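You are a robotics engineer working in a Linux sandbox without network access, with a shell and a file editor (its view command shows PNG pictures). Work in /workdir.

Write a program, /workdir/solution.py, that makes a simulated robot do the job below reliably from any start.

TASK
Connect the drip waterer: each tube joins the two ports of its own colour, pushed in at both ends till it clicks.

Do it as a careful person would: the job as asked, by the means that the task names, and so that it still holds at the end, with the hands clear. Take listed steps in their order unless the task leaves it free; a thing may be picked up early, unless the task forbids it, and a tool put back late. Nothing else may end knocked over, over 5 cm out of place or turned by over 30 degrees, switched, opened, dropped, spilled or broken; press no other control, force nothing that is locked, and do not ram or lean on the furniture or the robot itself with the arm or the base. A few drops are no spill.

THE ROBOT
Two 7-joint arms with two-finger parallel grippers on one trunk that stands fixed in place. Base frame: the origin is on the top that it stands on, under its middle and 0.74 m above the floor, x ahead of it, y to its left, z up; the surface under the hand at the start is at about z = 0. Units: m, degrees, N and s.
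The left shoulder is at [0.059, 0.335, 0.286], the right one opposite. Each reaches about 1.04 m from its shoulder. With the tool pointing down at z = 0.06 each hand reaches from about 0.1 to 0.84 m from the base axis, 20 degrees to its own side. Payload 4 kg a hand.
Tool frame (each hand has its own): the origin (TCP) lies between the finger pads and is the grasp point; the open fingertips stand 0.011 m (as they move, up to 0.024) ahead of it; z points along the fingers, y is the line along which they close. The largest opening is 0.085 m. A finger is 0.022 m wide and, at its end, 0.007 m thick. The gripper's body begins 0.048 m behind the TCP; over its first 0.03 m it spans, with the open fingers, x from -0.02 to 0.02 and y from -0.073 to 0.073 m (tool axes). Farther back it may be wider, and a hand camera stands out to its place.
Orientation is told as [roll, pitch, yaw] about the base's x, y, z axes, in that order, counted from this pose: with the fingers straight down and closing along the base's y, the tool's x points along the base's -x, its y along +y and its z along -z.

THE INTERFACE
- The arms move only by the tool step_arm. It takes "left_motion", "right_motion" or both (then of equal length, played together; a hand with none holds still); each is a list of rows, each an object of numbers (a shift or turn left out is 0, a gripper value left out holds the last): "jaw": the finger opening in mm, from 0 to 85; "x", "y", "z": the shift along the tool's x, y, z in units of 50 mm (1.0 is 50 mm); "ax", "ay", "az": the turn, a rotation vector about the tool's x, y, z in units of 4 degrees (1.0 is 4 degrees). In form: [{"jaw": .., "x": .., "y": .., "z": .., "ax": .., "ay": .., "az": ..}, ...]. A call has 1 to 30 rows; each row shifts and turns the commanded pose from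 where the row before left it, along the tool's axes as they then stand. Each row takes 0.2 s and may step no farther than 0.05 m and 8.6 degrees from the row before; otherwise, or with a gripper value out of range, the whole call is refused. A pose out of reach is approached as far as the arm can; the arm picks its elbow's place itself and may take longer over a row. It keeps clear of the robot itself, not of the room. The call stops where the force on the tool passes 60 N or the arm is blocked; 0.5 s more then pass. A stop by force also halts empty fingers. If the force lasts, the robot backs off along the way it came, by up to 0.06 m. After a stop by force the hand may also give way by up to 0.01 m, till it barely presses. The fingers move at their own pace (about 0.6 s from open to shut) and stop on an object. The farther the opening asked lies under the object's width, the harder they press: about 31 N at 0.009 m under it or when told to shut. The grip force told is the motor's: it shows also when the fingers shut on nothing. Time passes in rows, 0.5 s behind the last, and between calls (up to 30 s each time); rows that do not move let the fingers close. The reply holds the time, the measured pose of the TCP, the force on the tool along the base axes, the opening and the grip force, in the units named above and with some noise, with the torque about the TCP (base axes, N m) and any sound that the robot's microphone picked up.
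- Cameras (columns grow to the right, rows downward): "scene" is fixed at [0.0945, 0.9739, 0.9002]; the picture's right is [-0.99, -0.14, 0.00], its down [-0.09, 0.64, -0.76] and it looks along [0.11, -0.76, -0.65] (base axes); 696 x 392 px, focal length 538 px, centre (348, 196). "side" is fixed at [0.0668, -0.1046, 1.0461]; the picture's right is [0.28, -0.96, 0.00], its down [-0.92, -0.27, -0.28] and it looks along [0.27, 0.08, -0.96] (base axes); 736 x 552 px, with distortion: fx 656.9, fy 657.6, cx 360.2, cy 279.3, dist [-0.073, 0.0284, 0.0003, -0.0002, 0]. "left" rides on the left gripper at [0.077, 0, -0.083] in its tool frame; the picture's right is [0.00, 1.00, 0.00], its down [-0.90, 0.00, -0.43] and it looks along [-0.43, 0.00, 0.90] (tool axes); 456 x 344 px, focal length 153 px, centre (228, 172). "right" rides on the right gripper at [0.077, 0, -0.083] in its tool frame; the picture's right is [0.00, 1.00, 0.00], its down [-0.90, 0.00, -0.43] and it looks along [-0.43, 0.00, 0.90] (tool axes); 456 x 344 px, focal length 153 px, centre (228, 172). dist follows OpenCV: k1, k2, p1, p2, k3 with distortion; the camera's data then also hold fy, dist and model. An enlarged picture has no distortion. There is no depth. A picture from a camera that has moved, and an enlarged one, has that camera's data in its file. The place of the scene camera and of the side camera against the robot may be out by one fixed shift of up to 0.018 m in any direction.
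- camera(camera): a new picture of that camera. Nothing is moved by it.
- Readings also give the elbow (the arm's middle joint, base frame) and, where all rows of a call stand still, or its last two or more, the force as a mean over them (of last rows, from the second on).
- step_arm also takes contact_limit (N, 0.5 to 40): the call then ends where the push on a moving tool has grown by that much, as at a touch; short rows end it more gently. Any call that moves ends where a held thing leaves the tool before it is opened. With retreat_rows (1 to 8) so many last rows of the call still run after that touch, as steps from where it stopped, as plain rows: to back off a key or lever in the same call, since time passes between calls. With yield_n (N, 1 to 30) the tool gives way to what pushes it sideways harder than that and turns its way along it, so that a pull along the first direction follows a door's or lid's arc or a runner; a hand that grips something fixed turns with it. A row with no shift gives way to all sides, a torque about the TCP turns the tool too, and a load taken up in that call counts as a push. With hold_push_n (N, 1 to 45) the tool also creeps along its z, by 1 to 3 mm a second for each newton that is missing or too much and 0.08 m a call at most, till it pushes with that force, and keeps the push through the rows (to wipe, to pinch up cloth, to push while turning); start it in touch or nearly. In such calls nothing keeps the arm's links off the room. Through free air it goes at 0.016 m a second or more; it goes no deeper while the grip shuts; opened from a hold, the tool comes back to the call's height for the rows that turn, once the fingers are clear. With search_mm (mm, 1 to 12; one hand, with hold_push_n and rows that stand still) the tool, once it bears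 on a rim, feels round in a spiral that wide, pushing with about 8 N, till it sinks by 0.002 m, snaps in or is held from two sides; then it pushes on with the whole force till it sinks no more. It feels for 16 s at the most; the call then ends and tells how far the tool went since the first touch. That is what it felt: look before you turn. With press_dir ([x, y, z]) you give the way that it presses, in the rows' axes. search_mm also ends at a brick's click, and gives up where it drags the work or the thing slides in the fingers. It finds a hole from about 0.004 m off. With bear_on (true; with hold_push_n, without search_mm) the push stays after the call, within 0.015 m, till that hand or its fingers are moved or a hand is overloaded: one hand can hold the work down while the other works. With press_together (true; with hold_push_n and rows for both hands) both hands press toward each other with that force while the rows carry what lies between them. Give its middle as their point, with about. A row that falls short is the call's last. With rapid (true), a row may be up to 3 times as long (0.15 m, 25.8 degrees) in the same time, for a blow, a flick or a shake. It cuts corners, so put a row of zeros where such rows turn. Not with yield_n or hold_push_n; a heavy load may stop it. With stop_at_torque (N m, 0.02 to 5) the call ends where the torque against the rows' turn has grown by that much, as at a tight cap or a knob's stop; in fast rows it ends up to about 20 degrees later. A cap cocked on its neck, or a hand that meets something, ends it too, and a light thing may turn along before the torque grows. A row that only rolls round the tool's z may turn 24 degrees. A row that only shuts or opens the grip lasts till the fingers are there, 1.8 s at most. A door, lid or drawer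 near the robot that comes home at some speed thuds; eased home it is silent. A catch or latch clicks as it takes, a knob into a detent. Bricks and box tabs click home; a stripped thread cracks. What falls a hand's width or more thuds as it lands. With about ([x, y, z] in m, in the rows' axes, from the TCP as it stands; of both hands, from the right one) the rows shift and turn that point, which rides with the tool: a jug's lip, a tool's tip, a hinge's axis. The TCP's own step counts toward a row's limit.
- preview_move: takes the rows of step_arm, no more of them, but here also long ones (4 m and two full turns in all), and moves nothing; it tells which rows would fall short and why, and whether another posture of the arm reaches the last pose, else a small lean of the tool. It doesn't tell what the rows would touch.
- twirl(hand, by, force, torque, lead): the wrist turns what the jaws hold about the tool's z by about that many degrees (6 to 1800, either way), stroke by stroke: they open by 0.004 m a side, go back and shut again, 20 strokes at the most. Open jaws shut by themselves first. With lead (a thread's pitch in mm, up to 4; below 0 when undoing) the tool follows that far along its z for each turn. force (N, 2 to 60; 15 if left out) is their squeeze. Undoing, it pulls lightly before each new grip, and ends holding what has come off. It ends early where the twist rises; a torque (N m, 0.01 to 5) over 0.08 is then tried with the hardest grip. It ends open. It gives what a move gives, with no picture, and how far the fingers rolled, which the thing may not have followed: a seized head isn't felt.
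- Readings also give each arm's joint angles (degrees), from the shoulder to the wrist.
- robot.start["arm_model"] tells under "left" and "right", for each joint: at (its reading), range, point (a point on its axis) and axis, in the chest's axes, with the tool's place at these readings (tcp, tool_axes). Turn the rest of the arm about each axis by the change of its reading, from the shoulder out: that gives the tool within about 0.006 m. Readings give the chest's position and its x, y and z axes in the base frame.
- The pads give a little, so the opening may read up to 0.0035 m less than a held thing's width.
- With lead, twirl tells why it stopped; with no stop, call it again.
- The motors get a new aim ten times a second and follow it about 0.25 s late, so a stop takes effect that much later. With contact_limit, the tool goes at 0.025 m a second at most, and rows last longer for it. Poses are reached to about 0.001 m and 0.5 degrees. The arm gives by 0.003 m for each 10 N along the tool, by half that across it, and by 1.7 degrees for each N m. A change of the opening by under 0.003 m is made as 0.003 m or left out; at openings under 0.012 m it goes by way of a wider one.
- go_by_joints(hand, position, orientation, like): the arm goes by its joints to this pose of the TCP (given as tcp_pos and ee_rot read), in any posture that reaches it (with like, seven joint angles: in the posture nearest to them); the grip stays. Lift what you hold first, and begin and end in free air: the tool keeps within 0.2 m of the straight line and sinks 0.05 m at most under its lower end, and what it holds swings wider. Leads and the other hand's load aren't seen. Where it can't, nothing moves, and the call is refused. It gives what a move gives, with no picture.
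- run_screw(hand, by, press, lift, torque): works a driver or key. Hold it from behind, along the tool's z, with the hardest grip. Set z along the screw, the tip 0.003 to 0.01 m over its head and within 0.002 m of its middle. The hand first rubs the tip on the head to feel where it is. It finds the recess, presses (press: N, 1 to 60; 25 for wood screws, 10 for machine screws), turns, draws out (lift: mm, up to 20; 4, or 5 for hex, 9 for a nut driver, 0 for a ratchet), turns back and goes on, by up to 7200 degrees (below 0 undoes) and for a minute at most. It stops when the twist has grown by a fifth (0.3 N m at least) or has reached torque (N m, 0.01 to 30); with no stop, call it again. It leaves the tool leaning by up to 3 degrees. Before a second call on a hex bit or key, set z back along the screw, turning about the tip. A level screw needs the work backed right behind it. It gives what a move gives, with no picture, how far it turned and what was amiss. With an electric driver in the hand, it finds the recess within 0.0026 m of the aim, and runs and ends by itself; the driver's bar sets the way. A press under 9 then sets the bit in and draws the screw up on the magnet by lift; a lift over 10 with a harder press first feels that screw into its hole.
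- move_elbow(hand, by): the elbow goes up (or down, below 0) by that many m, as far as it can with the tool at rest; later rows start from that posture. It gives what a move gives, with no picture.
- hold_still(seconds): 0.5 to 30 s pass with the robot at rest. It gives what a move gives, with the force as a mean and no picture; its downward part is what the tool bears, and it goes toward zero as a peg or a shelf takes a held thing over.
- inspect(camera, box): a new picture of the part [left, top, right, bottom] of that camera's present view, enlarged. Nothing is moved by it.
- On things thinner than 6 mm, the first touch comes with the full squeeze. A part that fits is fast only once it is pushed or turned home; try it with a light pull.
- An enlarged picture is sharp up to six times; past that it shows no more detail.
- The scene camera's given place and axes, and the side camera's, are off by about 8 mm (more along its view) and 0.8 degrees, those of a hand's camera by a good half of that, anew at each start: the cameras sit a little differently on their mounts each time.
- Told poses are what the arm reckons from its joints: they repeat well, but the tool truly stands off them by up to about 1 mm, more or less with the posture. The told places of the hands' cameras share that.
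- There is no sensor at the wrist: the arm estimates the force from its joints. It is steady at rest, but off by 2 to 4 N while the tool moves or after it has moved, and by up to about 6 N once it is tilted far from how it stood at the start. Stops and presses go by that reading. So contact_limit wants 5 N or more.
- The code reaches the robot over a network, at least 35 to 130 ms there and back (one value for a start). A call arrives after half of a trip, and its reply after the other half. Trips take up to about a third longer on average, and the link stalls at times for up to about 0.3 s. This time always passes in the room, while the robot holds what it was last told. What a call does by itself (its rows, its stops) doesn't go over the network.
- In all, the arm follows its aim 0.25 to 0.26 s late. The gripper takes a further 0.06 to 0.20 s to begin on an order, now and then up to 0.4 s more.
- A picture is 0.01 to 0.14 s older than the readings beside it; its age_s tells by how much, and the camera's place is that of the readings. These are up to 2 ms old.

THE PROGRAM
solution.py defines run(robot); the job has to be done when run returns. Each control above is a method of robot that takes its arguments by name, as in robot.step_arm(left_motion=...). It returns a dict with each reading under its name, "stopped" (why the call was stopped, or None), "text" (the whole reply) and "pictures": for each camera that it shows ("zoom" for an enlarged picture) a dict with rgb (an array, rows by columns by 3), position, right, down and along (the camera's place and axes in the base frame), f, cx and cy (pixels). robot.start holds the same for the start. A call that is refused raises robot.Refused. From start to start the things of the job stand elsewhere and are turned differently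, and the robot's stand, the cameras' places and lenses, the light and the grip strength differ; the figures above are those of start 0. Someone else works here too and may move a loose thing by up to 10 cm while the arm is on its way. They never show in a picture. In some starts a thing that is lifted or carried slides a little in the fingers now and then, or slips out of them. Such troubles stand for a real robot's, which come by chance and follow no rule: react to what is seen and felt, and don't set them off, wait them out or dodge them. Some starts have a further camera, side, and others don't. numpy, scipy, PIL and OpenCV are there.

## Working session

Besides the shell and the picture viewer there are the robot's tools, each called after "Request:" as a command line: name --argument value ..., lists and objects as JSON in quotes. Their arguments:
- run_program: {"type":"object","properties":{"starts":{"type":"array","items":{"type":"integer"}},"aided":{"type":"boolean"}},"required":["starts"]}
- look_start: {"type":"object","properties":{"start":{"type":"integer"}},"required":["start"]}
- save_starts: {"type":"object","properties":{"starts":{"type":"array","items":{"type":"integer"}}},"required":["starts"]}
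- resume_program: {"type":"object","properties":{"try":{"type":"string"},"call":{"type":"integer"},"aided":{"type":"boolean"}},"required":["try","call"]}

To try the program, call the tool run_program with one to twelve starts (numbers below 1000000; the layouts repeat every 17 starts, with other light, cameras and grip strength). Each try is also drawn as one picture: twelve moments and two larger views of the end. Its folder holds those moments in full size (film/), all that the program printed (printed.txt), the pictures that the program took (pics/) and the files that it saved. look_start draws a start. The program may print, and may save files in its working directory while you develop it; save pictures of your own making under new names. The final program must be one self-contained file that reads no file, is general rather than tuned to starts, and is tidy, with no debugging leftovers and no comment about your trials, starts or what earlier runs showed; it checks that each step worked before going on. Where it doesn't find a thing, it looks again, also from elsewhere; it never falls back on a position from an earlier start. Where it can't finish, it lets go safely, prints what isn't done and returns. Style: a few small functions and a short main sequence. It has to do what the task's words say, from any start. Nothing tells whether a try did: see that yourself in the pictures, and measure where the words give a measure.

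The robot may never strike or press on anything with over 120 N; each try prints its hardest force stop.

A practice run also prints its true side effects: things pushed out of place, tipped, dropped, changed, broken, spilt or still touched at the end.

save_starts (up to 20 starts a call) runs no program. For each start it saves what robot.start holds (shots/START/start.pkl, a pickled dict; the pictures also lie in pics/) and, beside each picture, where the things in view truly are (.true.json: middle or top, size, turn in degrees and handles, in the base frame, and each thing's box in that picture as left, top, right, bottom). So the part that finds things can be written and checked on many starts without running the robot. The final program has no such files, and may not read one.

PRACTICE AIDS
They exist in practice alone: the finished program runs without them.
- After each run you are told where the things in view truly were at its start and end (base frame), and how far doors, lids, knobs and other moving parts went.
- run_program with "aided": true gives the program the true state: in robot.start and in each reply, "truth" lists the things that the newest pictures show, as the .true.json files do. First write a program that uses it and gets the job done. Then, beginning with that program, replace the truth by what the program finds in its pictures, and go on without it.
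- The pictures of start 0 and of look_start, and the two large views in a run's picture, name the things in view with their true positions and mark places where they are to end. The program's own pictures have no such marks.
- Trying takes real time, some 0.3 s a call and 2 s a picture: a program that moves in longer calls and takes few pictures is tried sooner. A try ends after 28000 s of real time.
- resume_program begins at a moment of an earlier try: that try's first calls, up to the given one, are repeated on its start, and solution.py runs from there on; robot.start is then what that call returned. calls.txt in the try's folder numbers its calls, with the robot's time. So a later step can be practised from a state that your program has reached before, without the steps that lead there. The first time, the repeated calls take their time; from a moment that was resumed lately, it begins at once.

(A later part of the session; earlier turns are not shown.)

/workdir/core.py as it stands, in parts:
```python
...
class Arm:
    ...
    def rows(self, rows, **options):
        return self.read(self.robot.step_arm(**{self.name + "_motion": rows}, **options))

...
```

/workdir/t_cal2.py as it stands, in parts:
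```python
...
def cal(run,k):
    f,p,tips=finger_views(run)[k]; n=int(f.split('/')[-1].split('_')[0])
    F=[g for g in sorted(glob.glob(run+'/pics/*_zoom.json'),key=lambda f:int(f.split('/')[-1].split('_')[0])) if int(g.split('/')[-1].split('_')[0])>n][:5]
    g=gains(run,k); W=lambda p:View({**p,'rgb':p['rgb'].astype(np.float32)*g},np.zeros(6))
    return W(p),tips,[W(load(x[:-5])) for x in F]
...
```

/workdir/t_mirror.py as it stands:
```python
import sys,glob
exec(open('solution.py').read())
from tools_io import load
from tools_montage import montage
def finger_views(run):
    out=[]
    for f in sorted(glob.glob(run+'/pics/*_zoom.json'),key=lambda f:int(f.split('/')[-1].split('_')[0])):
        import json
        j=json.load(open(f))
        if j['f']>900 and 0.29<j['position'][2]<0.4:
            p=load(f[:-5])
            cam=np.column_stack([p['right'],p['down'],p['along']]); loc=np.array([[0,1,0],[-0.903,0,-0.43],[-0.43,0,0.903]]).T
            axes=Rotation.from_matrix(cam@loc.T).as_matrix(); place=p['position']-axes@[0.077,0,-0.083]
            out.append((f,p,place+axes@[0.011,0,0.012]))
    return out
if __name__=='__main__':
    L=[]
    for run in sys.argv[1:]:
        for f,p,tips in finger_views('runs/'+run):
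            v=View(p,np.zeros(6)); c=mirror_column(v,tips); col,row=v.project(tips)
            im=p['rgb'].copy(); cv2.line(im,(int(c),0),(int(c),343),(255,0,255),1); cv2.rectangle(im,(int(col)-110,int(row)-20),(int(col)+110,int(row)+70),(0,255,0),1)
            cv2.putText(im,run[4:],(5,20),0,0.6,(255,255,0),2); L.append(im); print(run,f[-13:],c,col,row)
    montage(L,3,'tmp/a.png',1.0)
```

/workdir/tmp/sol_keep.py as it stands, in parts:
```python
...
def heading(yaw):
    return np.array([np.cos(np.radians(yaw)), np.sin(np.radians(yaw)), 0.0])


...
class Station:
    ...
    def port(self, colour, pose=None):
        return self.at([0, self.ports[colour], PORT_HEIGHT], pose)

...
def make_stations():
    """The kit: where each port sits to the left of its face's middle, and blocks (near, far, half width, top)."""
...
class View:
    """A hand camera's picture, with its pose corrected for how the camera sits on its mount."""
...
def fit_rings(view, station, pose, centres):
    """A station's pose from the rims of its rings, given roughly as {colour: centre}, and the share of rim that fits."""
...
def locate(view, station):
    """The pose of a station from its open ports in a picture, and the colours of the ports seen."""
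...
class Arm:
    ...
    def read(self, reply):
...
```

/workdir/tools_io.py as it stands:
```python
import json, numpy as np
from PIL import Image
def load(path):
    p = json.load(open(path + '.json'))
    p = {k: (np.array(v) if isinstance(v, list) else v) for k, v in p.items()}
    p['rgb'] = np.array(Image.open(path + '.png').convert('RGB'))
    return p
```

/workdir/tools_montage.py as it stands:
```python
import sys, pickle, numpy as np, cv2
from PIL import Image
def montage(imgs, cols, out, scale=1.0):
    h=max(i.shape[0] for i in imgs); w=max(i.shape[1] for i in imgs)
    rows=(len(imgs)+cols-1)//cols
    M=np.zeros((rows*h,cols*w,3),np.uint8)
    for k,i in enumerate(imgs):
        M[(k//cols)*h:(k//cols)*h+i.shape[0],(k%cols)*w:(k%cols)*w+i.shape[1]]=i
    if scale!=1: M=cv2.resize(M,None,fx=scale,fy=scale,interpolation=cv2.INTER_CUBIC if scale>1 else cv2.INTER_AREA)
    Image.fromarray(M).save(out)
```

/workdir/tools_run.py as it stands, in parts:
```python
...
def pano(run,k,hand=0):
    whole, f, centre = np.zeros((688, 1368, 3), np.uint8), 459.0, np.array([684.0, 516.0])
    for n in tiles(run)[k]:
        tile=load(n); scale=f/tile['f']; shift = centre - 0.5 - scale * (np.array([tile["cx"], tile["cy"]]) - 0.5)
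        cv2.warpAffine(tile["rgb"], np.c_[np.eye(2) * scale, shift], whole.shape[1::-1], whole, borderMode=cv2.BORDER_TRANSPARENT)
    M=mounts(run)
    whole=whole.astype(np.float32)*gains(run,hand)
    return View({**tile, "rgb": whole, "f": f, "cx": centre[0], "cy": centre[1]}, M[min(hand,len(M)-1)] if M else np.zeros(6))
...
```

Request:
resume_program --try "025_start87" --call 760 --aided true

```text
start 87: the program ran to its end; ended at 1119 s after 25 calls; force stops 0; side effects: dw tube yellow b is still touched; picture: runs/027_start87/film.png
truly, at the start (base frame, m): red tube middle [0.286, 0.124, 0.003]; red coupler middle [0.341, 0.398, 0.007], turned -13.0 degrees; red coupler middle [0.231, -0.15, 0.007], turned -13.0 degrees; blue tube middle [0.414, -0.04, 0.003]; blue coupler middle [0.418, 0.209, 0.007], turned -3.0 degrees; blue coupler middle [0.409, -0.29, 0.007], turned -3.0 degrees; green tube middle [0.443, -0.046, 0.004]; green coupler middle [0.43, 0.138, 0.007], turned 3.0 degrees; green coupler middle [0.457, -0.23, 0.007], turned 3.0 degrees; yellow tube middle [0.378, -0.216, 0.004]; yellow coupler middle [0.375, -0.061, 0.007], turned 0.0 degrees; yellow coupler middle [0.382, -0.37, 0.007], turned 0.0 degrees; white tube middle [0.383, 0.171, 0.004]; white coupler middle [0.379, 0.315, 0.007], turned 0.0 degrees; white coupler middle [0.386, 0.027, 0.007], turned 0.0 degrees; water canister middle [0.607, 0.143, 0.083], turned -97.0 degrees
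truly, at the end (base frame, m): red tube middle [0.247, 0.142, 0.003]; red coupler middle [0.342, 0.399, 0.007], turned -20.0 degrees; red coupler middle [0.232, -0.128, 0.007], turned 3.0 degrees; blue tube middle [0.356, 0.124, 0.017]; blue coupler middle [0.465, 0.275, 0.036], turned -82.0 degrees; blue coupler middle [0.469, -0.014, 0.036], turned -57.0 degrees; green tube middle [0.429, -0.21, 0.021]; green coupler middle [0.469, -0.095, 0.036], turned -172.0 degrees; green coupler middle [0.547, -0.3, 0.036], turned -93.0 degrees; yellow tube middle [0.436, -0.202, 0.022]; yellow coupler middle [0.47, -0.135, 0.036], turned 75.0 degrees; yellow coupler middle [0.547, -0.222, 0.035], turned -46.0 degrees; white tube middle [0.376, 0.097, 0.015]; white coupler middle [0.356, 0.232, 0.008], turned 171.0 degrees; white coupler middle [0.469, 0.025, 0.036], turned 41.0 degrees; silver dragon planter middle [0.625, -0.264, 0.077], turned -92.0 degrees
start [0.523, -0.2206, 0.0576] [-8.7, -22.2, 4.9] [0.4, -1.8, -2.1] [0.16, 0.03, -0.1] None [([0.535, -0.223, 0.036], -84.0, 90), ([0.623, -0.264, 0.077], -91.0, 0)]
0 [0.5268, -0.2212, 0.0576] [-8.8, -22.1, 4.8] [-1.8, -3.1, -0.8] [0.31, 0.07, -0.2] None [([0.539, -0.224, 0.036], -88.0, 90), ([0.623, -0.264, 0.077], -91.0, 0)]
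1 [0.5296, -0.2213, 0.0573] [-8.8, -22.3, 5.0] [-3.7, -3.9, 0.3] [0.33, -0.05, -0.22] None [([0.542, -0.224, 0.036], -80.0, 90), ([0.623, -0.264, 0.077], -91.0, 0)]
2 [0.5301, -0.2213, 0.0573] [-8.7, -22.2, 5.1] [-6.3, -3.6, 0.9] [0.36, 0.0, -0.22] None [([0.542, -0.224, 0.036], -84.0, 90), ([0.623, -0.264, 0.077], -91.0, 0)]
3 [0.5306, -0.2214, 0.0575] [-8.7, -22.1, 5.1] [-8.3, -3.3, 1.4] [0.35, 0.02, -0.21] None [([0.543, -0.224, 0.036], -86.0, 90), ([0.623, -0.264, 0.077], -91.0, 0)]
4 [0.5311, -0.2214, 0.0574] [-8.7, -21.9, 5.0] [-10.7, -4.0, 2.1] [0.32, 0.05, -0.23] None [([0.543, -0.224, 0.036], -81.0, 90), ([0.623, -0.264, 0.077], -91.0, 0)]
5 [0.5314, -0.2214, 0.0572] [-8.7, -21.8, 5.0] [-12.9, -4.1, 2.9] [0.37, 0.07, -0.16] None [([0.544, -0.224, 0.036], -70.0, 91), ([0.623, -0.264, 0.077], -91.0, 0)]
6 [0.5317, -0.2213, 0.0567] [-8.7, -21.6, 5.1] [-14.5, -3.5, 3.1] [0.33, 0.18, -0.22] None [([0.544, -0.224, 0.035], -60.0, 92), ([0.623, -0.264, 0.077], -91.0, 0)]
7 [0.5321, -0.2213, 0.0563] [-8.7, -21.4, 5.0] [-16.5, -3.9, 3.0] [0.27, 0.22, -0.29] None [([0.544, -0.224, 0.035], -59.0, 92), ([0.623, -0.264, 0.077], -91.0, 0)]
8 [0.5323, -0.2213, 0.056] [-8.7, -21.3, 5.0] [-18.2, -3.8, 3.7] [0.27, 0.25, -0.29] None [([0.544, -0.224, 0.035], -57.0, 92), ([0.623, -0.264, 0.077], -91.0, 0)]
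9 [0.5325, -0.2213, 0.0558] [-8.7, -21.2, 5.0] [-19.3, -3.6, 4.2] [0.28, 0.31, -0.31] None [([0.544, -0.224, 0.035], -54.0, 93), ([0.623, -0.264, 0.077], -91.0, 0)]
10 [0.5346, -0.2202, 0.0554] [-8.6, -21.2, 5.0] [-17.9, -1.5, 2.0] [0.21, 0.31, -0.34] None [([0.546, -0.223, 0.035], -48.0, 94), ([0.625, -0.264, 0.077], -92.0, 0)]
11 [0.5359, -0.2197, 0.0548] [-8.5, -21.2, 5.0] [-17.7, -2.3, 2.3] [0.4, 0.31, -0.26] None [([0.547, -0.222, 0.035], -46.0, 95), ([0.625, -0.264, 0.077], -92.0, 0)]
```

```bash
cd /workdir; cat > solution.py <<'E'
import numpy as np
from scipy.spatial.transform import Rotation
FD=np.diag([-1.,1,-1])
def run(robot):
    h='right'; S={}
    def rd(r):
        S['p']=np.array(r[h+'_tcp_pos']); S['A']=Rotation.from_euler('xyz',r[h+'_ee_rot'],degrees=True).as_matrix()@FD; S['f']=np.array(r[h+'_force']); S['h']=r.get('heard'); return r
    def truth():
        p=robot.camera(camera=h)
        return [(t['centre'],t.get('yaw'),t.get('tilt')) for t in p.get('truth',[]) if ('planter' in t['name'] or t['name']=='yellow coupler') and t['centre'][1]<-0.2]
    def go(p,A,n=4):
        turn=Rotation.from_matrix(S['A'].T@A).as_rotvec(); sh=p-S['p']; rows=[]
        for k in range(n):
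            a=S['A']@Rotation.from_rotvec(turn*k/n).as_matrix()
            rows.append(dict(zip(('x','y','z','ax','ay','az'),(np.r_[a.T@sh/0.05,np.degrees(turn)/4]/n).tolist())))
        rd(robot.step_arm(**{h+'_motion':rows+[{},{}]}))
    rd(robot.start); p0,A0=S['p'],S['A']
    tip=p0+A0@[0,0,0.022]+[0.023,0,0]
    for dyaw in (-2.8,-6,-2.8,0):
        R=Rotation.from_euler('z',dyaw,degrees=True).as_matrix()
        p=tip+R@(p0-tip); A=R@A0
        go(p,A); go(p,A)
        d=np.array([np.cos(np.radians(1.75+dyaw)),np.sin(np.radians(1.75+dyaw)),0])
        print('== dyaw',dyaw,truth())
        out=[]
        for k in range(9):
            s=0.004 if k<2 else 0.0015
            rd(robot.step_arm(**{h+'_motion':[dict(zip('xyz',(S['A'].T@d*s/0.05).tolist())),{},{},{}]}))
            out.append('%.1f:%s'%((S['p']-p)@d*1000,S['f'].round().astype(int).tolist()))
            if S['h']: out.append(S['h']); break
        print(' '.join(out),truth())
        rd(robot.step_arm(**{h+'_motion':[dict(zip('xyz',(S['A'].T@d*-0.002/0.05).tolist()))]*14}))
        print(S['h'])
E
```

```text
(no output)
```

Request:
resume_program --try "025_start87" --call 760 --aided true

```text
start 87: the program ran to its end; ended at 1174 s after 51 calls; force stops 0; side effects: dw tube yellow b is still touched; picture: runs/028_start87/film.png
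truly, at the start (base frame, m): red tube middle [0.286, 0.124, 0.003]; red coupler middle [0.341, 0.398, 0.007], turned -13.0 degrees; red coupler middle [0.231, -0.15, 0.007], turned -13.0 degrees; blue tube middle [0.414, -0.04, 0.003]; blue coupler middle [0.418, 0.209, 0.007], turned -3.0 degrees; blue coupler middle [0.409, -0.29, 0.007], turned -3.0 degrees; green tube middle [0.443, -0.046, 0.004]; green coupler middle [0.43, 0.138, 0.007], turned 3.0 degrees; green coupler middle [0.457, -0.23, 0.007], turned 3.0 degrees; yellow tube middle [0.378, -0.216, 0.004]; yellow coupler middle [0.375, -0.061, 0.007], turned 0.0 degrees; yellow coupler middle [0.382, -0.37, 0.007], turned 0.0 degrees; white tube middle [0.383, 0.171, 0.004]; white coupler middle [0.379, 0.315, 0.007], turned 0.0 degrees; white coupler middle [0.386, 0.027, 0.007], turned 0.0 degrees; water canister middle [0.607, 0.143, 0.083], turned -97.0 degrees
truly, at the end (base frame, m): red tube middle [0.247, 0.142, 0.003]; red coupler middle [0.342, 0.399, 0.007], turned -20.0 degrees; red coupler middle [0.232, -0.128, 0.007], turned 3.0 degrees; blue tube middle [0.356, 0.124, 0.017]; blue coupler middle [0.465, 0.275, 0.036], turned -82.0 degrees; blue coupler middle [0.469, -0.014, 0.036], turned -57.0 degrees; green tube middle [0.428, -0.211, 0.023]; green coupler middle [0.469, -0.095, 0.036], turned -170.0 degrees; green coupler middle [0.545, -0.302, 0.036], turned -91.0 degrees; yellow tube middle [0.421, -0.2, 0.025]; yellow coupler middle [0.47, -0.135, 0.036], turned 112.0 degrees; yellow coupler middle [0.524, -0.223, 0.036], turned -92.0 degrees; white tube middle [0.376, 0.097, 0.015]; white coupler middle [0.356, 0.232, 0.008], turned 171.0 degrees; white coupler middle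 [0.469, 0.025, 0.036], turned 41.0 degrees; silver dragon planter middle [0.623, -0.264, 0.077], turned -91.0 degrees
== dyaw -2.8 [([0.536, -0.222, 0.036], -85.0, 90), ([0.623, -0.264, 0.077], -91.0, 0)]
3.7:[0, -3, -2] 5.8:[-4, -3, -1] 7.2:[-4, -3, -1] 7.7:[-5, -3, 0] 8.4:[-8, -4, 1] 8.9:[-10, -4, 2] 9.4:[-11, -3, 2] 13.4:[-7, -2, 1] snap [([0.548, -0.223, 0.036], -70.0, 91), ([0.623, -0.264, 0.077], -91.0, 0)]
pop
== dyaw -6 [([0.535, -0.222, 0.036], -88.0, 90), ([0.623, -0.264, 0.077], -91.0, 0)]
3.3:[0, 1, -2] 5.7:[-3, 1, 0] 7.7:[-3, 1, 0] 7.8:[-5, 1, 1] 8.4:[-8, 1, 2] 8.8:[-9, 1, 2] 12.9:[-5, 0, 1] snap [([0.548, -0.222, 0.036], -88.0, 90), ([0.623, -0.264, 0.077], -91.0, 0)]
pop
== dyaw -2.8 [([0.535, -0.222, 0.036], -92.0, 90), ([0.623, -0.264, 0.077], -91.0, 0)]
3.7:[-2, -2, 0] 6.1:[-5, -2, 1] 7.6:[-5, -2, 0] 8.0:[-6, -2, 1] 8.5:[-8, -3, 1] 9.5:[-11, -3, 2] 10.0:[-12, -3, 3] 13.5:[-8, -2, 0] snap [([0.549, -0.223, 0.036], -96.0, 90), ([0.623, -0.264, 0.077], -91.0, 0)]
pop
== dyaw 0 [([0.535, -0.222, 0.037], -88.0, 90), ([0.623, -0.264, 0.077], -91.0, 0)]
4.4:[-3, -4, -4] 7.4:[-5, -5, -5] 7.9:[-7, -5, -4] 8.3:[-9, -5, -2] 9.0:[-11, -5, 0] 9.7:[-13, -6, 1] 10.0:[-15, -6, 1] 13.7:[-11, -5, -1] snap [([0.548, -0.223, 0.036], -99.0, 89), ([0.623, -0.264, 0.077], -91.0, 0)]
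pop
```

```bash
cd /workdir; python - <<'E'
s=open('solution.py').read()
s=s[:s.index("    for dyaw in")]+'''    for dyaw,dy,dz,dt in ((3,0,0,0),(0,0.0012,0,0),(-9,0,0,0),(-2.8,0,0.0015,0),(-2.8,0,0,6),(3,0,0,0)):
        R=Rotation.from_euler('z',dyaw,degrees=True).as_matrix()@Rotation.from_euler('y',dt,degrees=True).as_matrix()
        p=tip+R@(p0-tip)+[0,dy,dz]; A=R@A0
        go(p,A); go(p,A)
        d=np.array([np.cos(np.radians(1.75+dyaw)),np.sin(np.radians(1.75+dyaw)),0]); side=np.cross([0,0,1],d)
        print('== ',dyaw,dy,dz,dt,truth())
        out=[]
        def note(tag): out.append('%s %.1f:%s %s'%(tag,(S['p']-p)@d*1000,S['f'].round().astype(int).tolist(),S['h'] or ''))
        rd(robot.step_arm(**{h+'_motion':[dict(zip('xyz',(S['A'].T@d*0.0015/0.05).tolist()))]*11})); note('push')
        if not S['h']:
          for ax,name,amp in (([0,0,1],'yaw',4),(side,'pitch',3)):
            for sg in (1,-2,1):
                if S['h']: break
                w=S['A'].T@np.array(ax)*amp*np.sign(sg)/4/3
                rd(robot.step_arm(**{h+'_motion':[dict(zip(('ax','ay','az'),w.tolist()))]*(3*abs(sg))},about=(S['A'].T@(tip+0.012*d-p)*0+S['A'].T@(tip-p)).tolist())); note(name+str(sg))
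        print(' | '.join(out),truth())
        rd(robot.step_arm(**{h+'_motion':[dict(zip('xyz',(S['A'].T@d*-0.002/0.05).tolist()))]*14}))
'''
open('solution.py','w').write(s)
E
sed -n 260,290p p1.py
```

```text
    """The pose of a station from its open ports in a picture, and the colours of the ports seen."""
    rings = [(colour, score, centre) for colour in station.open_ports() for score, centre in spot_rings(view, colour)
             if station.pose is None or np.linalg.norm(centre - station.port(colour)) < station.leeway]
    best = (0.0, None, {})
    for colour, _, centre in rings:
        def fellows(pose):
            return {c: other for c, _, other in rings if np.linalg.norm(other - station.port(c, pose)) < 0.007}

        poses = [np.r_[(centre - station.ports[colour] * heading(yaw + 90))[:2], yaw] for yaw in sorted(range(-44, 45, 2), key=abs)]
        pose = max(poses, key=lambda p: len(fellows(p)))
        centres = fellows(pose)
        if len(centres) >= len(best[2]):
            pose, share = fit_rings(view, station, pose, centres)
            if share > 0.4 and abs(pose[2]) < 60 and share * len(centres) > best[0]:
                best = (share * len(centres), pose, centres)
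    return best[1], list(best[2])


def plug_cover(view, station, colour):
    """How much of the place just before a port shows its colour: near 1 with a coupler in it, near 0 without."""
    patch = lattice(-np.arange(0.012, 0.031, 0.002), np.arange(-0.006, 0.0061, 0.002), [0]) @ frame(station.pose[2])
    return view.sample(view.tint(colour), station.port(colour) + patch).mean()


def shows_open(view, station, colour):
    return plug_cover(view, station, colour) < 0.35 and any(np.linalg.norm(c - station.port(colour)) < 0.025 for _, c in spot_rings(view, colour))


def fit_mount(views, pump, fingers):
    """How a camera sits on its mount, and the pump's pose, from views of its open ports taken from several sides.
```

Request:
resume_program --try "025_start87" --call 760 --aided true

```text
start 87: the program ran to its end; ended at 1187 s after 54 calls; force stops 0; side effects: dw tube yellow b is still touched; picture: runs/029_start87/film.png
truly, at the start (base frame, m): red tube middle [0.286, 0.124, 0.003]; red coupler middle [0.341, 0.398, 0.007], turned -13.0 degrees; red coupler middle [0.231, -0.15, 0.007], turned -13.0 degrees; blue tube middle [0.414, -0.04, 0.003]; blue coupler middle [0.418, 0.209, 0.007], turned -3.0 degrees; blue coupler middle [0.409, -0.29, 0.007], turned -3.0 degrees; green tube middle [0.443, -0.046, 0.004]; green coupler middle [0.43, 0.138, 0.007], turned 3.0 degrees; green coupler middle [0.457, -0.23, 0.007], turned 3.0 degrees; yellow tube middle [0.378, -0.216, 0.004]; yellow coupler middle [0.375, -0.061, 0.007], turned 0.0 degrees; yellow coupler middle [0.382, -0.37, 0.007], turned 0.0 degrees; white tube middle [0.383, 0.171, 0.004]; white coupler middle [0.379, 0.315, 0.007], turned 0.0 degrees; white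 coupler middle [0.386, 0.027, 0.007], turned 0.0 degrees; water canister middle [0.607, 0.143, 0.083], turned -97.0 degrees
truly, at the end (base frame, m): red tube middle [0.247, 0.142, 0.003]; red coupler middle [0.342, 0.399, 0.007], turned -20.0 degrees; red coupler middle [0.232, -0.128, 0.007], turned 3.0 degrees; blue tube middle [0.356, 0.124, 0.017]; blue coupler middle [0.465, 0.275, 0.036], turned -82.0 degrees; blue coupler middle [0.469, -0.014, 0.036], turned -57.0 degrees; green tube middle [0.427, -0.211, 0.022]; green coupler middle [0.469, -0.095, 0.036], turned -168.0 degrees; green coupler middle [0.544, -0.303, 0.036], turned -90.0 degrees; yellow tube middle [0.42, -0.2, 0.024]; yellow coupler middle [0.47, -0.135, 0.036], turned 137.0 degrees; yellow coupler middle [0.522, -0.225, 0.036], turned -74.0 degrees; white tube middle [0.376, 0.097, 0.015]; white coupler middle [0.356, 0.232, 0.008], turned 171.0 degrees; white coupler middle [0.469, 0.025, 0.036], turned 41.0 degrees; silver dragon planter middle [0.622, -0.264, 0.077], turned -91.0 degrees
==  3 0 0 0 [([0.536, -0.224, 0.036], -85.0, 90), ([0.623, -0.264, 0.077], -91.0, 0)]
push 7.9:[-17, -5, 4]  | yaw1 7.9:[-16, -3, 3]  | yaw-2 9.6:[-16, -4, 4]  | yaw1 9.7:[-15, -4, 3]  | pitch1 10.5:[-14, -3, 2]  | pitch-2 8.5:[-14, -2, 3]  | pitch1 9.5:[-15, -3, 4]  [([0.544, -0.224, 0.035], -57.0, 93), ([0.623, -0.264, 0.077], -91.0, 0)]
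==  0 0.0012 0 0 [([0.535, -0.222, 0.037], -52.0, 94), ([0.623, -0.264, 0.077], -91.0, 0)]
push 10.1:[-12, -2, 1]  | yaw1 9.9:[-13, -2, 2]  | yaw-2 14.6:[-6, -4, -2] snap [([0.549, -0.222, 0.035], -70.0, 93), ([0.624, -0.264, 0.077], -91.0, 0)]
==  -9 0 0 0 [([0.535, -0.22, 0.037], -75.0, 92), ([0.624, -0.264, 0.077], -91.0, 0)]
push 9.1:[-17, 0, 3]  | yaw1 10.6:[-13, 0, 2]  | yaw-2 13.7:[-6, -1, 2] snap [([0.548, -0.22, 0.036], -84.0, 92), ([0.624, -0.264, 0.077], -91.0, 0)]
==  -2.8 0 0.0015 0 [([0.534, -0.223, 0.038], -81.0, 91), ([0.622, -0.264, 0.077], -91.0, 0)]
push 12.6:[-9, -2, -1] snap [([0.547, -0.223, 0.036], -101.0, 89), ([0.622, -0.264, 0.077], -91.0, 0)]
==  -2.8 0 0 6 [([0.534, -0.222, 0.038], -138.0, 84), ([0.622, -0.264, 0.077], -91.0, 0)]
push 6.6:[-18, -4, 4]  | yaw1 6.4:[-17, -4, 5]  | yaw-2 7.7:[-18, -3, 6]  | yaw1 7.4:[-15, -3, 5]  | pitch1 8.8:[-15, -2, 3]  | pitch-2 8.1:[-14, -3, 3]  | pitch1 9.1:[-13, -3, 0]  [([0.543, -0.223, 0.038], -135.0, 84), ([0.622, -0.264, 0.077], -91.0, 0)]
==  3 0 0 0 [([0.534, -0.224, 0.037], -82.0, 90), ([0.622, -0.264, 0.077], -91.0, 0)]
push 7.6:[-18, -4, 5]  | yaw1 7.7:[-18, -4, 5]  | yaw-2 13.0:[-6, -2, 1] snap [([0.547, -0.223, 0.036], -76.0, 92), ([0.622, -0.264, 0.077], -91.0, 0)]
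```

```bash
cd /workdir; python - <<'E'
s=open('solution.py').read()
s=s[:s.index("    for dyaw,dy")]+'''    for mode,dyaw,dt in (('y',3,0),('c',3,0),('y',-10,0),('c',-10,0),('y',-2.8,6),('c',-2.8,-6),('y',5,0),('c',5,0),('c',-2.8,6),('y',-2.8,-6)):
        R=Rotation.from_euler('z',dyaw,degrees=True).as_matrix()@Rotation.from_euler('y',dt,degrees=True).as_matrix()
        p=tip+R@(p0-tip); A=R@A0
        go(p,A); go(p,A)
        d=np.array([np.cos(np.radians(1.75+dyaw)),np.sin(np.radians(1.75+dyaw)),0]); side=np.cross([0,0,1],d)
        print('==',mode,dyaw,dt,truth()[0],end=' ')
        out=[]
        def note(tag): out.append('%s %.1f:%s %s'%(tag,(S['p']-p)@d*1000,S['f'].round().astype(int).tolist(),S['h'] or ''))
        rd(robot.step_arm(**{h+'_motion':[dict(zip('xyz',(S['A'].T@d*0.0015/0.05).tolist()))]*12})); note('push')
        for k in range(2):
            if S['h']: break
            t=np.linspace(0,2*np.pi,13)
            ang=np.outer(5*np.sin(t),[0,0,1])+(mode=='c')*np.outer(4*np.sin(2*t),side)
            rows=[dict(zip(('x','y','z','ax','ay','az'),np.r_[S['A'].T@d*0.002/12/0.05,S['A'].T@w/4].tolist())) for w in np.diff(ang,axis=0)]
            r=rd(robot.step_arm(**{h+'_motion':rows},about=(S['A'].T@(tip-p)).tolist(),contact_limit=12)); note('w'+str(bool(r['stopped'])))
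        print(' | '.join(out),truth()[1])
        rd(robot.step_arm(**{h+'_motion':[dict(zip('xyz',(S['A'].T@d*-0.002/0.05).tolist()))]*16}))
'''
open('solution.py','w').write(s)
E
```

```text
(no output)
```

Request:
resume_program --try "025_start87" --call 760 --aided true

```text
start 87: the program ran to its end; ended at 1268 s after 80 calls; force stops 0; side effects: dw tube yellow b is still touched; picture: runs/030_start87/film.png
truly, at the start (base frame, m): red tube middle [0.286, 0.124, 0.003]; red coupler middle [0.341, 0.398, 0.007], turned -13.0 degrees; red coupler middle [0.231, -0.15, 0.007], turned -13.0 degrees; blue tube middle [0.414, -0.04, 0.003]; blue coupler middle [0.418, 0.209, 0.007], turned -3.0 degrees; blue coupler middle [0.409, -0.29, 0.007], turned -3.0 degrees; green tube middle [0.443, -0.046, 0.004]; green coupler middle [0.43, 0.138, 0.007], turned 3.0 degrees; green coupler middle [0.457, -0.23, 0.007], turned 3.0 degrees; yellow tube middle [0.378, -0.216, 0.004]; yellow coupler middle [0.375, -0.061, 0.007], turned 0.0 degrees; yellow coupler middle [0.382, -0.37, 0.007], turned 0.0 degrees; white tube middle [0.383, 0.171, 0.004]; white coupler middle [0.379, 0.315, 0.007], turned 0.0 degrees; white coupler middle [0.386, 0.027, 0.007], turned 0.0 degrees; water canister middle [0.607, 0.143, 0.083], turned -97.0 degrees
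truly, at the end (base frame, m): red tube middle [0.247, 0.142, 0.003]; red coupler middle [0.342, 0.399, 0.007], turned -20.0 degrees; red coupler middle [0.232, -0.128, 0.007], turned 3.0 degrees; blue tube middle [0.356, 0.124, 0.017]; blue coupler middle [0.465, 0.275, 0.036], turned -82.0 degrees; blue coupler middle [0.469, -0.014, 0.036], turned -57.0 degrees; green tube middle [0.429, -0.207, 0.026]; green coupler middle [0.469, -0.095, 0.036], turned -163.0 degrees; green coupler middle [0.551, -0.295, 0.036], turned -94.0 degrees; yellow tube middle [0.422, -0.199, 0.016]; yellow coupler middle [0.47, -0.135, 0.036], turned 162.0 degrees; yellow coupler middle [0.522, -0.221, 0.035], turned -25.0 degrees; white tube middle [0.376, 0.097, 0.015]; white coupler middle [0.356, 0.232, 0.008], turned 171.0 degrees; white coupler middle [0.469, 0.025, 0.036], turned 41.0 degrees; silver dragon planter middle [0.632, -0.263, 0.077], turned -96.0 degrees
== y 3 0 ([0.536, -0.224, 0.036], -85.0, 90) push 9.2:[-18, -3, 4]  | wFalse 12.1:[-16, -2, 2]  | wTrue 12.9:[0, 1, -2]  ([0.627, -0.263, 0.077], -93.0, 0)
== c 3 0 ([0.534, -0.224, 0.037], -38.0, 97) push 11.9:[-11, -1, 1]  | wFalse 14.4:[-12, 0, 0]  | wFalse 15.8:[-16, 0, 0]  ([0.628, -0.263, 0.077], -94.0, 0)
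== y -10 0 ([0.535, -0.219, 0.038], -55.0, 96) push 9.9:[-18, -2, 3]  | wFalse 11.2:[-18, 0, 2]  | wFalse 13.7:[-15, 3, 0]  ([0.63, -0.263, 0.077], -95.0, 0)
== c -10 0 ([0.533, -0.22, 0.038], -45.0, 99) push 13.5:[-8, -2, 1]  | wFalse 13.7:[-13, -2, 2]  | wFalse 14.7:[-16, -1, 0]  ([0.631, -0.263, 0.077], -95.0, 0)
== y -2.8 6 ([0.534, -0.222, 0.041], -65.0, 93) push 14.1:[-8, -1, -1]  | wFalse 14.1:[-13, -1, -1]  | wFalse 14.1:[-15, 0, 0]  ([0.631, -0.263, 0.077], -95.0, 0)
== c -2.8 -6 ([0.534, -0.222, 0.036], -26.0, 105) push 14.8:[-6, 1, 0]  | wFalse 14.7:[-9, -2, -2]  | wFalse 15.3:[-12, 1, 0]  ([0.631, -0.263, 0.077], -95.0, 0)
== y 5 0 ([0.534, -0.224, 0.038], -31.0, 99) push 15.5:[-8, -1, 1]  | wFalse 18.3:[-5, 1, -6]  | wFalse 19.0:[-7, 2, -4]  ([0.632, -0.262, 0.077], -95.0, 0)
== c 5 0 ([0.533, -0.225, 0.038], -30.0, 99) push 15.6:[-5, -2, -2]  | wFalse 16.4:[-7, 0, -2]  | wFalse 19.4:[-6, 1, -8]  ([0.632, -0.262, 0.077], -96.0, 0)
== c -2.8 6 ([0.533, -0.222, 0.04], -72.0, 92) push 15.6:[-3, -2, -2]  | wFalse 15.9:[-6, 0, -3]  | wFalse 15.9:[-12, 1, 1]  ([0.632, -0.263, 0.077], -96.0, 0)
== y -2.8 -6 ([0.534, -0.221, 0.036], -27.0, 104) push 16.1:[-2, -1, -2]  | wFalse 16.2:[-5, -1, 0]  | wFalse 16.2:[-8, -2, 0]  ([0.632, -0.263, 0.077], -96.0, 0)
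```

```bash
cd /workdir; cp tmp/sol_keep.py solution.py; cat t_state.py; cat t_cal2.py; sed -n 290,484p p1.py
```

```text
# replay the planner on a survey of a run: t_state.py run k hand joined(e.g. pg,rg,lb)
from tools_run import *
import pickle
class Rb: pass
def state(run,k,hand,joined):
    rb=Rb(); rb.start=pickle.load(open('shots/0/start.pkl','rb'))
    job=Job(rb); T=job.table; t=open(run+'/printed.txt').read()
    T.pump.pose=np.array(re.findall(r'mount \[(.*?)\]',t)[0].split()[6:9],float)
    for st in T.stations[1:]: st.pose=st.home=np.array(re.findall(st.name+r' at \[(.*?)\]',t)[-1].split(),float)
    for j in joined.split(','):
        if j: T.stations['pclr'.index(j[0])].joined.add(next(c for c in HUES if c[0]==j[1]))
    T.view=v=pano(run,k,hand)
    for st in T.stations: v.blank(st)
    job.keep_ends([f for c in HUES if T.open_ports([c]) for f in spot_couplers(v,c)],0.55)
    return T
if __name__=='__main__':
    T=state('runs/'+sys.argv[1],int(sys.argv[2]),int(sys.argv[3]),sys.argv[4])
    for c in sorted(HUES,key=T.urgency):
        for e,st in T.tasks(c,T.arms[0]):
            print(c,e.centre[:2],round(e.yaw),st.name,'free',T.is_free(e.centre,e.yaw,c,22),'cross',[p[:2].round(3) for p,_ in T.crossings(e)],'snag',T.snag(e,st))
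            if c[0] in sys.argv[5]:
                w=T.plan_shift(e,st); print('     ->',w and (w[0].arm.name,w[0].point,np.round(w[0].lean),w[0].jaw,w[1][1]))
from tools_run import *
from t_mirror import finger_views
from tools_montage import montage
def cal(run,k):
    f,p,tips=finger_views(run)[k]; n=int(f.split('/')[-1].split('_')[0])
    F=[g for g in sorted(glob.glob(run+'/pics/*_zoom.json'),key=lambda f:int(f.split('/')[-1].split('_')[0])) if int(g.split('/')[-1].split('_')[0])>n][:5]
    g=gains(run,k); W=lambda p:View({**p,'rgb':p['rgb'].astype(np.float32)*g},np.zeros(6))
    return W(p),tips,[W(load(x[:-5])) for x in F]
if __name__=='__main__':
    run='runs/'+sys.argv[1]; fv,tips,views=cal(run,int(sys.argv[2]))
    pump=make_stations()[0]; pump.pose=np.array([0.4795,-0.055,0]); pump.joined=set(sys.argv[3:])
    mount,pose=fit_mount(views,pump,(fv,tips))
    top_,sl=mirror_line(fv,tips); im=fv.rgb.clip(0,255).astype(np.uint8); cv2.line(im,(int(top_),0),(int(top_+sl*343),343),(0,255,0),1); L=[im]
    for v in views:
        v=View(v.picture,mount); im=v.rgb.clip(0,255).astype(np.uint8)
        for c in pump.open_ports():
            for q in v.project(pump.port(c,pose)+circles(pose[2],[RING_OUTER],np.arange(0,360,15))).reshape(-1,2): cv2.circle(im,tuple(q.astype(int).tolist()),1,(255,0,255),-1)
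        L.append(im)
    montage(L,3,'tmp/a.png',1.0)

    fingers is a view of the hand's own fingers, with the point between their tips.
    """
    sightings, (top, slant) = [], mirror_line(*fingers)
    for k, view in enumerate(views):
        for colour in pump.open_ports():
            for centre in [c for _, c in spot_rings(view, colour) if np.linalg.norm(c - pump.port(colour)) < 0.03][:1]:
                for _ in range(3):
                    edges = ring_edges(view, centre, pump.pose[2])
                    centre = least_squares(lambda c: np.r_[ring_misfit(view, edges, c, pump.pose[2]), c - centre], centre,
                                           loss="soft_l1", f_scale=0.3, x_scale=0.001).x
                if len(edges[1]) > 50:
                    sightings.append((k, colour, edges))
    if len({k for k, _, _ in sightings}) < 4:
        raise Setback("the pump's rings were not seen from enough sides")

    def misfit(x):
        mount, pose, slack = x[:6], x[6:9], x[9:].reshape(-1, 3)
        moved = [View(view.picture, mount) for view in views]
        rims = np.concatenate([ring_misfit(moved[k], edges, pump.port(c, pose) + slack[k], pose[2]) for k, c, edges in sightings])
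        aside = View(fingers[0].picture, mount).project(fingers[1]) @ [1, -slant] - top
        return np.r_[rims / (1 + (rims / 0.6) ** 2) ** 0.25, aside * 3, mount[:3] * 200, mount[3:] * 100, slack.ravel() * 2000]

    scale = np.r_[[0.001] * 3, [0.005] * 3, 0.001, 0.001, 1, [0.001] * 3 * len(views)]
    x = least_squares(misfit, np.r_[np.zeros(6), pump.pose, np.zeros(3 * len(views))], x_scale=scale, xtol=1e-4, ftol=1e-4).x
    log("   mount", x[:9], len(sightings), np.abs(x[9:]).max())  #D
    return x[:6], x[6:9]


def mirror_line(view, middle):
    """The line of a picture in which the fingers, with this point between them, are mirror images: (column at the top, slant)."""
    column, row = np.round(view.project(middle)).astype(int)
    grey = cv2.GaussianBlur(view.rgb.mean(2), (0, 0), 1.2)
    slope, rows = np.clip(np.gradient(grey, axis=1), -4, 4), np.arange(row - 20, min(row + 120, len(grey)))[:, None]

    def likeness(line):
        middles = (line[0] + line[1] * rows).astype(int)
        left, right = (slope[rows, np.clip(middles + side * np.arange(45, 110), 0, slope.shape[1] - 1)] for side in (-1, 1))
        return -(left * right).sum()

    lines = lattice(column + np.arange(-90, 91), np.arange(-0.2, 0.201, 0.02))
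    return max(((through - slant * row, slant) for through, slant in lines), key=likeness)


def coupler_match(view, colour, centre, yaw):
    """How well a coupler at this place explains the picture: (outline, dark stem), each from 0 to 1."""
    shapes = [view.project(centre + part @ frame(yaw)) - 0.5 for part in (BODY, BOOT, STEM, TAIL)]
    halo = int(0.003 * view.f / max((centre - view.origin) @ view.axes[:, 2], 0.05)) + 1
    low = np.floor(np.vstack(shapes[:3]).min(0)).astype(int) - halo - 1
    high = np.ceil(np.vstack(shapes[:3]).max(0)).astype(int) + halo + 2
    if low.min() < 0 or high[0] > view.rgb.shape[1] or high[1] > view.rgb.shape[0]:
        return 0.0, 0.0
    window = np.s_[low[1]:high[1], low[0]:high[0]]
    tint, grey = view.tint(colour)[window], view.rgb[window].max(2)
    scale = max(1, 160 // max(tint.shape))
    masks = []
    for shape in shapes:
        mask = np.zeros((tint.shape[0] * scale, tint.shape[1] * scale), np.uint8)
        corners = np.round(((shape - low + 0.5) * scale - 0.5) * 16).astype(np.int32)
        cv2.fillConvexPoly(mask, cv2.convexHull(corners), 255, cv2.LINE_AA, 4)
        masks.append(cv2.resize(mask, tint.shape[::-1], interpolation=cv2.INTER_AREA) / np.float32(255))
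    solid = np.maximum(masks[0], masks[1])
    around = np.clip(cv2.dilate(solid, np.ones((2 * halo + 1,) * 2)) - np.maximum(solid, masks[3]), 0, 1)
    stem = np.clip(masks[2] - solid, 0, 1)
    dark = (1 - tint) * ramp(grey / ((grey * solid).sum() / solid.sum() + 1), 0.75, 0.45)
    return (tint * solid).sum() / (solid.sum() + (tint * around).sum()), (dark * stem).sum() / (stem.sum() + 1)


def fit_coupler(view, colour, near):
    """The coupler that lies on the table near a point, and how well it matches."""
    def match(x):
        centre = np.array([x[0], x[1], COUPLER_RADIUS])
        return np.dot(coupler_match(view, colour, centre, x[2]), [0.9, 0.1])

    def polish(yaw):
        start = np.array([near[0], near[1], yaw])
        simplex = np.vstack([start, start + np.diag([0.002, 0.002, 8])])
        x = minimize(lambda x: -match(x), start, method="Nelder-Mead", options={"initial_simplex": simplex, "fatol": 2e-4, "xatol": 9}).x
        return End(colour, np.array([x[0], x[1], COUPLER_RADIUS]), (x[2] + 180) % 360 - 180), match(x)

    def tube_behind(end):
        line = np.linspace(0.022, 0.036, 8)[:, None] * heading(end.yaw)
        return (view.sample(view.tint(colour), end.centre - 0.002 * UP - line) - view.sample(view.tint(colour), end.centre + line)).mean()

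    yaw = max(range(0, 360, 15), key=lambda yaw: match([near[0], near[1], yaw]))
    return max(polish(yaw), polish(yaw + 180), key=lambda fit: fit[1] + 0.2 * tube_behind(fit[0]))


def spot_couplers(view, colour):
    """What may be couplers of this colour on the table in a picture, as (end, match), the surest first."""
    xs, ys = np.arange(0.09, 0.62, 0.001), np.arange(-0.46, 0.46, 0.001)
    places = lattice(xs, ys, [COUPLER_RADIUS]).reshape(len(xs), len(ys), 3)
    depth = ndimage.distance_transform_edt(ndimage.binary_closing(view.sample(view.tint(colour), places) > 0.5))
    labels, _ = ndimage.label(depth > 5.5)
    found = []
    for k, box in enumerate(ndimage.find_objects(labels), 1):
        core = labels[box] == k
        if depth[box][core].max() < 17 and max(core.shape) < 90:
            found.append(fit_coupler(view, colour, np.average(places[box][core], 0, (depth[box][core] - 5.5) ** 3)))
    return sorted(found, key=lambda fit: -fit[1])


def trace(view, end):
    """Follow a tube back from its coupler, also under other tubes: yields (point, yaw toward the coupler) at every centimetre."""
    tint, yaw = cv2.GaussianBlur(view.tint(end.colour), (0, 0), 1.5), end.yaw
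    point = end.centre * [1, 1, 0] + TUBE_RADIUS * UP - 0.025 * heading(yaw)
    for _ in range(27):
        yield point, yaw
        for spread, reach in (45, np.arange(0.004, 0.025, 0.002)), (25, np.arange(0.025, 0.06, 0.002)):
            yaws = yaw + np.arange(-spread, spread + 1, 5)
            cover = view.sample(tint, point - np.array([heading(a) for a in yaws])[:, None] * reach[:, None]).mean(1)
            if cover.max() > 0.25:
                break
        else:
            return
        yaw = yaws[cover.argmax()]
        point = point - 0.01 * heading(yaw)


def centre_on_tube(view, colour, point, yaw):
    """The point on the middle line of a tube that runs along yaw near this point."""
    points = point + lattice([-0.004, 0, 0.004], np.arange(-0.012, 0.0121, 0.0005), [0]) @ frame(yaw)
    tint = view.sample(view.tint(colour), points) > 0.5
    if not 18 < tint.sum() < 60:
        raise Setback("the tube does not lie as it seemed to")
    return points[tint].mean(0)


def tube_map(view, colours):
    """Where tubes of these colours lie in a picture, without the fringes that blur makes."""
    tints = [view.tint(colour) for colour in colours] or [view.tint("white") * 0]
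    return cv2.morphologyEx(np.max(tints, 0), cv2.MORPH_OPEN, np.ones((3, 3)))


def crosses(view, tubes, start, stop, height=2 * TUBE_RADIUS):
    """Whether a straight line at this height over the table meets one of these tubes."""
    points = np.linspace(start, stop, int(np.linalg.norm(stop - start) / 0.0015) + 2) * [1, 1, 0] + height * UP
    return (view.sample(tubes, points) > 0.5).sum() >= 2


def crowded(view, others, centre, yaw, radius, jaw):
    """Whether another tube lies where the fingers would come down beside this point."""
    reach = np.arange(radius + 0.002, jaw / 2000 + 0.0085, 0.001)
    prints = lattice(np.arange(-0.014, 0.0141, 0.001), np.r_[-reach, reach], [0]) @ frame(yaw)
    return (view.sample(others, centre * [1, 1, 0] + 0.004 * UP + prints) > 0.5).sum() > 20


def edge_match(view, image, centres, axes, gap):
    """How well the edges of a coupler, at each of these places, lie on steps in an image."""
    corners = view.project(centres[:, None, None] + np.einsum("nij,ekj->neki", axes, EDGES))
    along = corners[:, :, 1:] - corners[:, :, :1]
    across = along[..., ::-1] * [gap, -gap] / np.linalg.norm(along, axis=-1, keepdims=True)
    pixels = corners[:, :, :1] + along * np.linspace(0.15, 0.85, 6)[:, None]
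    steps = np.tanh(np.linalg.norm(values_at(image, pixels + across) - values_at(image, pixels - across), axis=-1) / 0.2).mean(2)
    return (steps[:, :-3].sum(1) - steps[:, -3:].sum(1)) / (len(EDGES) - 3)


def sight_hold(view, place, tool, hold):
    """How a coupler now sits in the fingers of a tool at this place, and how well that matches; hold is how it last sat."""
    centre, axes = place + tool @ hold.offset, tool @ attitude(0, hold.tilt, 0).T
    ray = (centre - view.origin) / np.linalg.norm(centre - view.origin)
    shifts = np.array([np.cross(ray, axes[:, 1]), ray, axes[:, 1]]) / 1000
    coarse, fine = (cv2.GaussianBlur(np.log(view.rgb + 20), (0, 0), blur) for blur in (1.5, 1.0))

    def match(x, image, gap):
        turned = axes @ Rotation.from_euler("xy", x[:, 3:], degrees=True).as_matrix()
        return edge_match(view, image, centre + x[:, :3] @ shifts, turned, gap) - 0.002 * x[:, 1] ** 2

    def polish(x):
        options = {"initial_simplex": np.vstack([x, x + np.diag([0.3, 1.5, 0.3, 4, 2])]), "xatol": 0.1, "fatol": 1e-4}
        fit = minimize(lambda x: -match(x[None], fine, 1.5)[0], x, method="Nelder-Mead", options=options)
        return -fit.fun - 0.06 * (max(abs(fit.x[0]) / 2, abs(fit.x[4]) / 4) > 1), fit.x

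    seeds = []
    for pitch in np.arange(-24, np.degrees(np.arccos(ray @ axes[:, 0])) - 12, 2):
        grid = lattice(np.arange(-9, 9.1, 0.4), [-3, 0, 3], [-0.8, 0, 0.8], np.arange(-20, 21, 8), [pitch])
        scores = match(grid, coarse, 2.5)
        seeds.append((scores.max() + (pitch == 0), grid[scores.argmax()]))
    score, x = max((polish(x) for _, x in sorted(seeds, key=lambda seed: -seed[0])[:6]), key=lambda fit: fit[0])
    log("   hold", np.round(x, 1), round(score, 2))  #D
    return Hold(hold.offset + tool.T @ (x[:3] @ shifts), hold.tilt + x[4]), score


def sight_socket(view, colour, port, yaw, roll):
    """Where a port's socket is, seen through the gap between the fingers; None if it is not near that place."""
    shifts = lattice([0], np.arange(-0.009, 0.0091, 0.00025), np.arange(-0.006, 0.0061, 0.00025)) @ frame(yaw)
    around, top = np.arange(0, 360, 15), roll + np.arange(-24, 25, 6)
    pairs = np.vstack([circles(yaw, [RING_INNER - 0.0005, RING_INNER + 0.0005], around), circles(yaw, [0.0028, 0.0037], around),
                       circles(yaw, [RING_OUTER - 0.0005, RING_OUTER + 0.0005], top)])
    rgb = view.sample(view.rgb, port + shifts[:, None, None] + pairs)
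    scores = np.tanh(np.linalg.norm(rgb[:, :, 0] - rgb[:, :, 1], axis=-1) / 40).mean(1)
    socket = port + shifts[scores.argmax()]
    painted = view.sample(view.tint(colour), socket + circles(yaw, [0.008, 0.010, 0.012], top)).mean()
    log("   socket", frame(yaw) @ (socket - port) * 1000, round(scores.max(), 2), round(painted, 2))  #D
    return view.onto(view.project(socket), port, UP) if scores.max() > 0.45 and painted > 0.3 else None
```

```bash
cd /workdir; cat tools_run.py | head -50; cat > t_yaw.py <<'E'
# single-ring yaw against two-ring yaw, in the first survey and in the calibration views
from tools_run import *
from t_cal2 import cal
import solution
for run in sorted(glob.glob('runs/02[15]_*')):
    try:
        v=pano(run,0,0); out=[]
        for st in make_stations()[2:]:
            pose,cs=locate(v,st)
            if len(cs)<2: continue
            for c in cs:
                p=np.r_[(st.port(c,pose)-st.ports[c]*heading(90))[:2],0]
                out.append(fit_rings(v,st,p,{c:st.port(c,pose)})[0][2]-pose[2])
        m=np.array(re.findall(r'mount \[(.*?)\]',open(run+'/printed.txt').read())[0].split(),float)
        fv,tips,views=cal(run,0); pump=make_stations()[0]; near=[]
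        for k in (0,4):
            w=View(views[k].picture,m[:6])
            for c in ('red','blue','yellow'):
                near.append(fit_rings(w,pump,m[6:9]+[0,0,3],{c:pump.port(c,m[6:9])})[0][2]-m[8])
        print(run[5:],np.round(out,1),np.round(near,1))
    except Exception as e: print(run,repr(e))
E
python t_yaw.py 2>&1 | grep -v '^   '
```

```text
import sys,re,glob,json
exec(open('/workdir/solution.py').read())
from tools_io import load
def tiles(run):
    F=[f[:-5] for f in sorted(glob.glob(run+'/pics/*_zoom.json'),key=lambda f:int(f.split('/')[-1].split('_')[0]))]
    J=[json.load(open(f+'.json')) for f in F]
    K=[f for f,j in zip(F,J) if j['position'][2]>0.4]
    return [K[i:i+6] for i in range(0,len(K),6)]
def mounts(run):
    return [np.array(m.split()[:6],float) for m in re.findall(r'mount \[(.*?)\]',open(run+'/printed.txt').read())]
def gains(run,hand):
    f=glob.glob(run+'/pics/000_%s.png'%['left','right'][hand])
    return white_balance(load(f[0][:-4])['rgb']) if f else np.ones(3,np.float32)
def pano(run,k,hand=0):
    whole, f, centre = np.zeros((688, 1368, 3), np.uint8), 459.0, np.array([684.0, 516.0])
    for n in tiles(run)[k]:
        tile=load(n); scale=f/tile['f']; shift = centre - 0.5 - scale * (np.array([tile["cx"], tile["cy"]]) - 0.5)
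        cv2.warpAffine(tile["rgb"], np.c_[np.eye(2) * scale, shift], whole.shape[1::-1], whole, borderMode=cv2.BORDER_TRANSPARENT)
    M=mounts(run)
    whole=whole.astype(np.float32)*gains(run,hand)
    return View({**tile, "rgb": whole, "f": f, "cx": centre[0], "cy": centre[1]}, M[min(hand,len(M)-1)] if M else np.zeros(6))
def top(view,res=0.0015,z=0.005):
    g=lattice(np.arange(0.68,0.08,-res),np.arange(0.48,-0.48,-res),[z]); n=len(np.arange(0.68,0.08,-res))
    return view.sample(view.rgb,g).reshape(n,-1,3).clip(0,255).astype(np.uint8)
if __name__=='__main__':
    run=sys.argv[1]; T=tiles(run); ks=[int(k) for k in sys.argv[3:]] or range(len(T)); cols=int(sys.argv[2]); L=[]
    for k in ks:
        im=top(pano(run,k),0.96*cols/1280).copy(); im=(255*(im/255)**0.75).astype(np.uint8); cv2.putText(im,f"{k%len(T)}:{T[k][0].split('/')[-1][:-5]}",(3,16),0,0.5,(255,255,0),1); L.append(im)
    while len(L)%cols: L.append(L[0]*0)
    cv2.imwrite('/workdir/tmp/a.png',np.vstack([np.hstack(L[i:i+cols]) for i in range(0,len(L),cols)])[...,::-1])
021_start100 [-1.8 -1.   0.4  0.6] [ 0.  -0.1 -0.1  0.3 -0.4  0.1]
021_start85 [-1.2 -0.6  0.6  0.8] [-0.2  0.2 -0.7  0.1 -0.7  0.1]
021_start88 [-2.3 -1.9  1.5  1.6] [ 0.   0.5 -0.5  0.  -0.5  0.4]
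021_start90 [-0.4 -0.3  0.8  0.4] [-0.1 -0.1 -0.5 -0.3 -1.2  0.3]
021_start91 [-1.  -0.6  0.7  0.8] [ 0.1 -0.1 -0.1  0.5 -0.3  0. ]
021_start94 [-2.7 -1.7  1.6  1.3] [ 0.1  0.3 -0.6 -0.3 -0.4 -0.2]
021_start96 [-1.9 -1.2  1.7  1.4] [-0.   0.3 -0.4  0.1 -0.2 -0.1]
021_start98 [-1.7 -0.8  1.4  0.6] [ 0.1  0.1 -0.6  0.  -0.6  0.1]
021_start99 [-1.8 -1.3  0.7  0.3] [ 0.1 -0.1 -0.5  0.2 -0.6  0.2]
025_start101 [-1.3  0.4] [ 0.1 -0.3 -0.4 -0.4 -0.4 -0.1]
025_start103 [-2.5 -2.1  0.8  1.7] [ 0.2  0.4 -1.1 -0.  -0.9 -0. ]
025_start110 [-1.6 -0.9  1.2  0.6] [-0.3  0.  -0.3 -0.2 -0.3  0.2]
025_start219 [-2.7 -1.7  1.7  1.2] [ 0.3  0.3 -0.8  0.  -0.2 -0.4]
025_start87 [-2.3 -2.3  4.3  1.5] [-0.   0.7 -1.5 -0.1 -0.  -0.4]
025_start89 [-1.4 -0.7  1.4  0.6] [-0.3 -0.5 -0.4 -0.1 -0.4 -0.3]
025_start92 [-3.2 -2.3] [ 0.1  0.3 -1.3 -0.3 -0.3 -0.4]
025_start95 [-1.2 -0.7  2.4  0.7] [-0.2 -0.  -0.5 -0.2 -0.1 -0.2]
025_start97 [-0.4 -0.3  0.9  0.6] [-0.3 -0.4 -0.  -0.2 -1.5  1. ]
```

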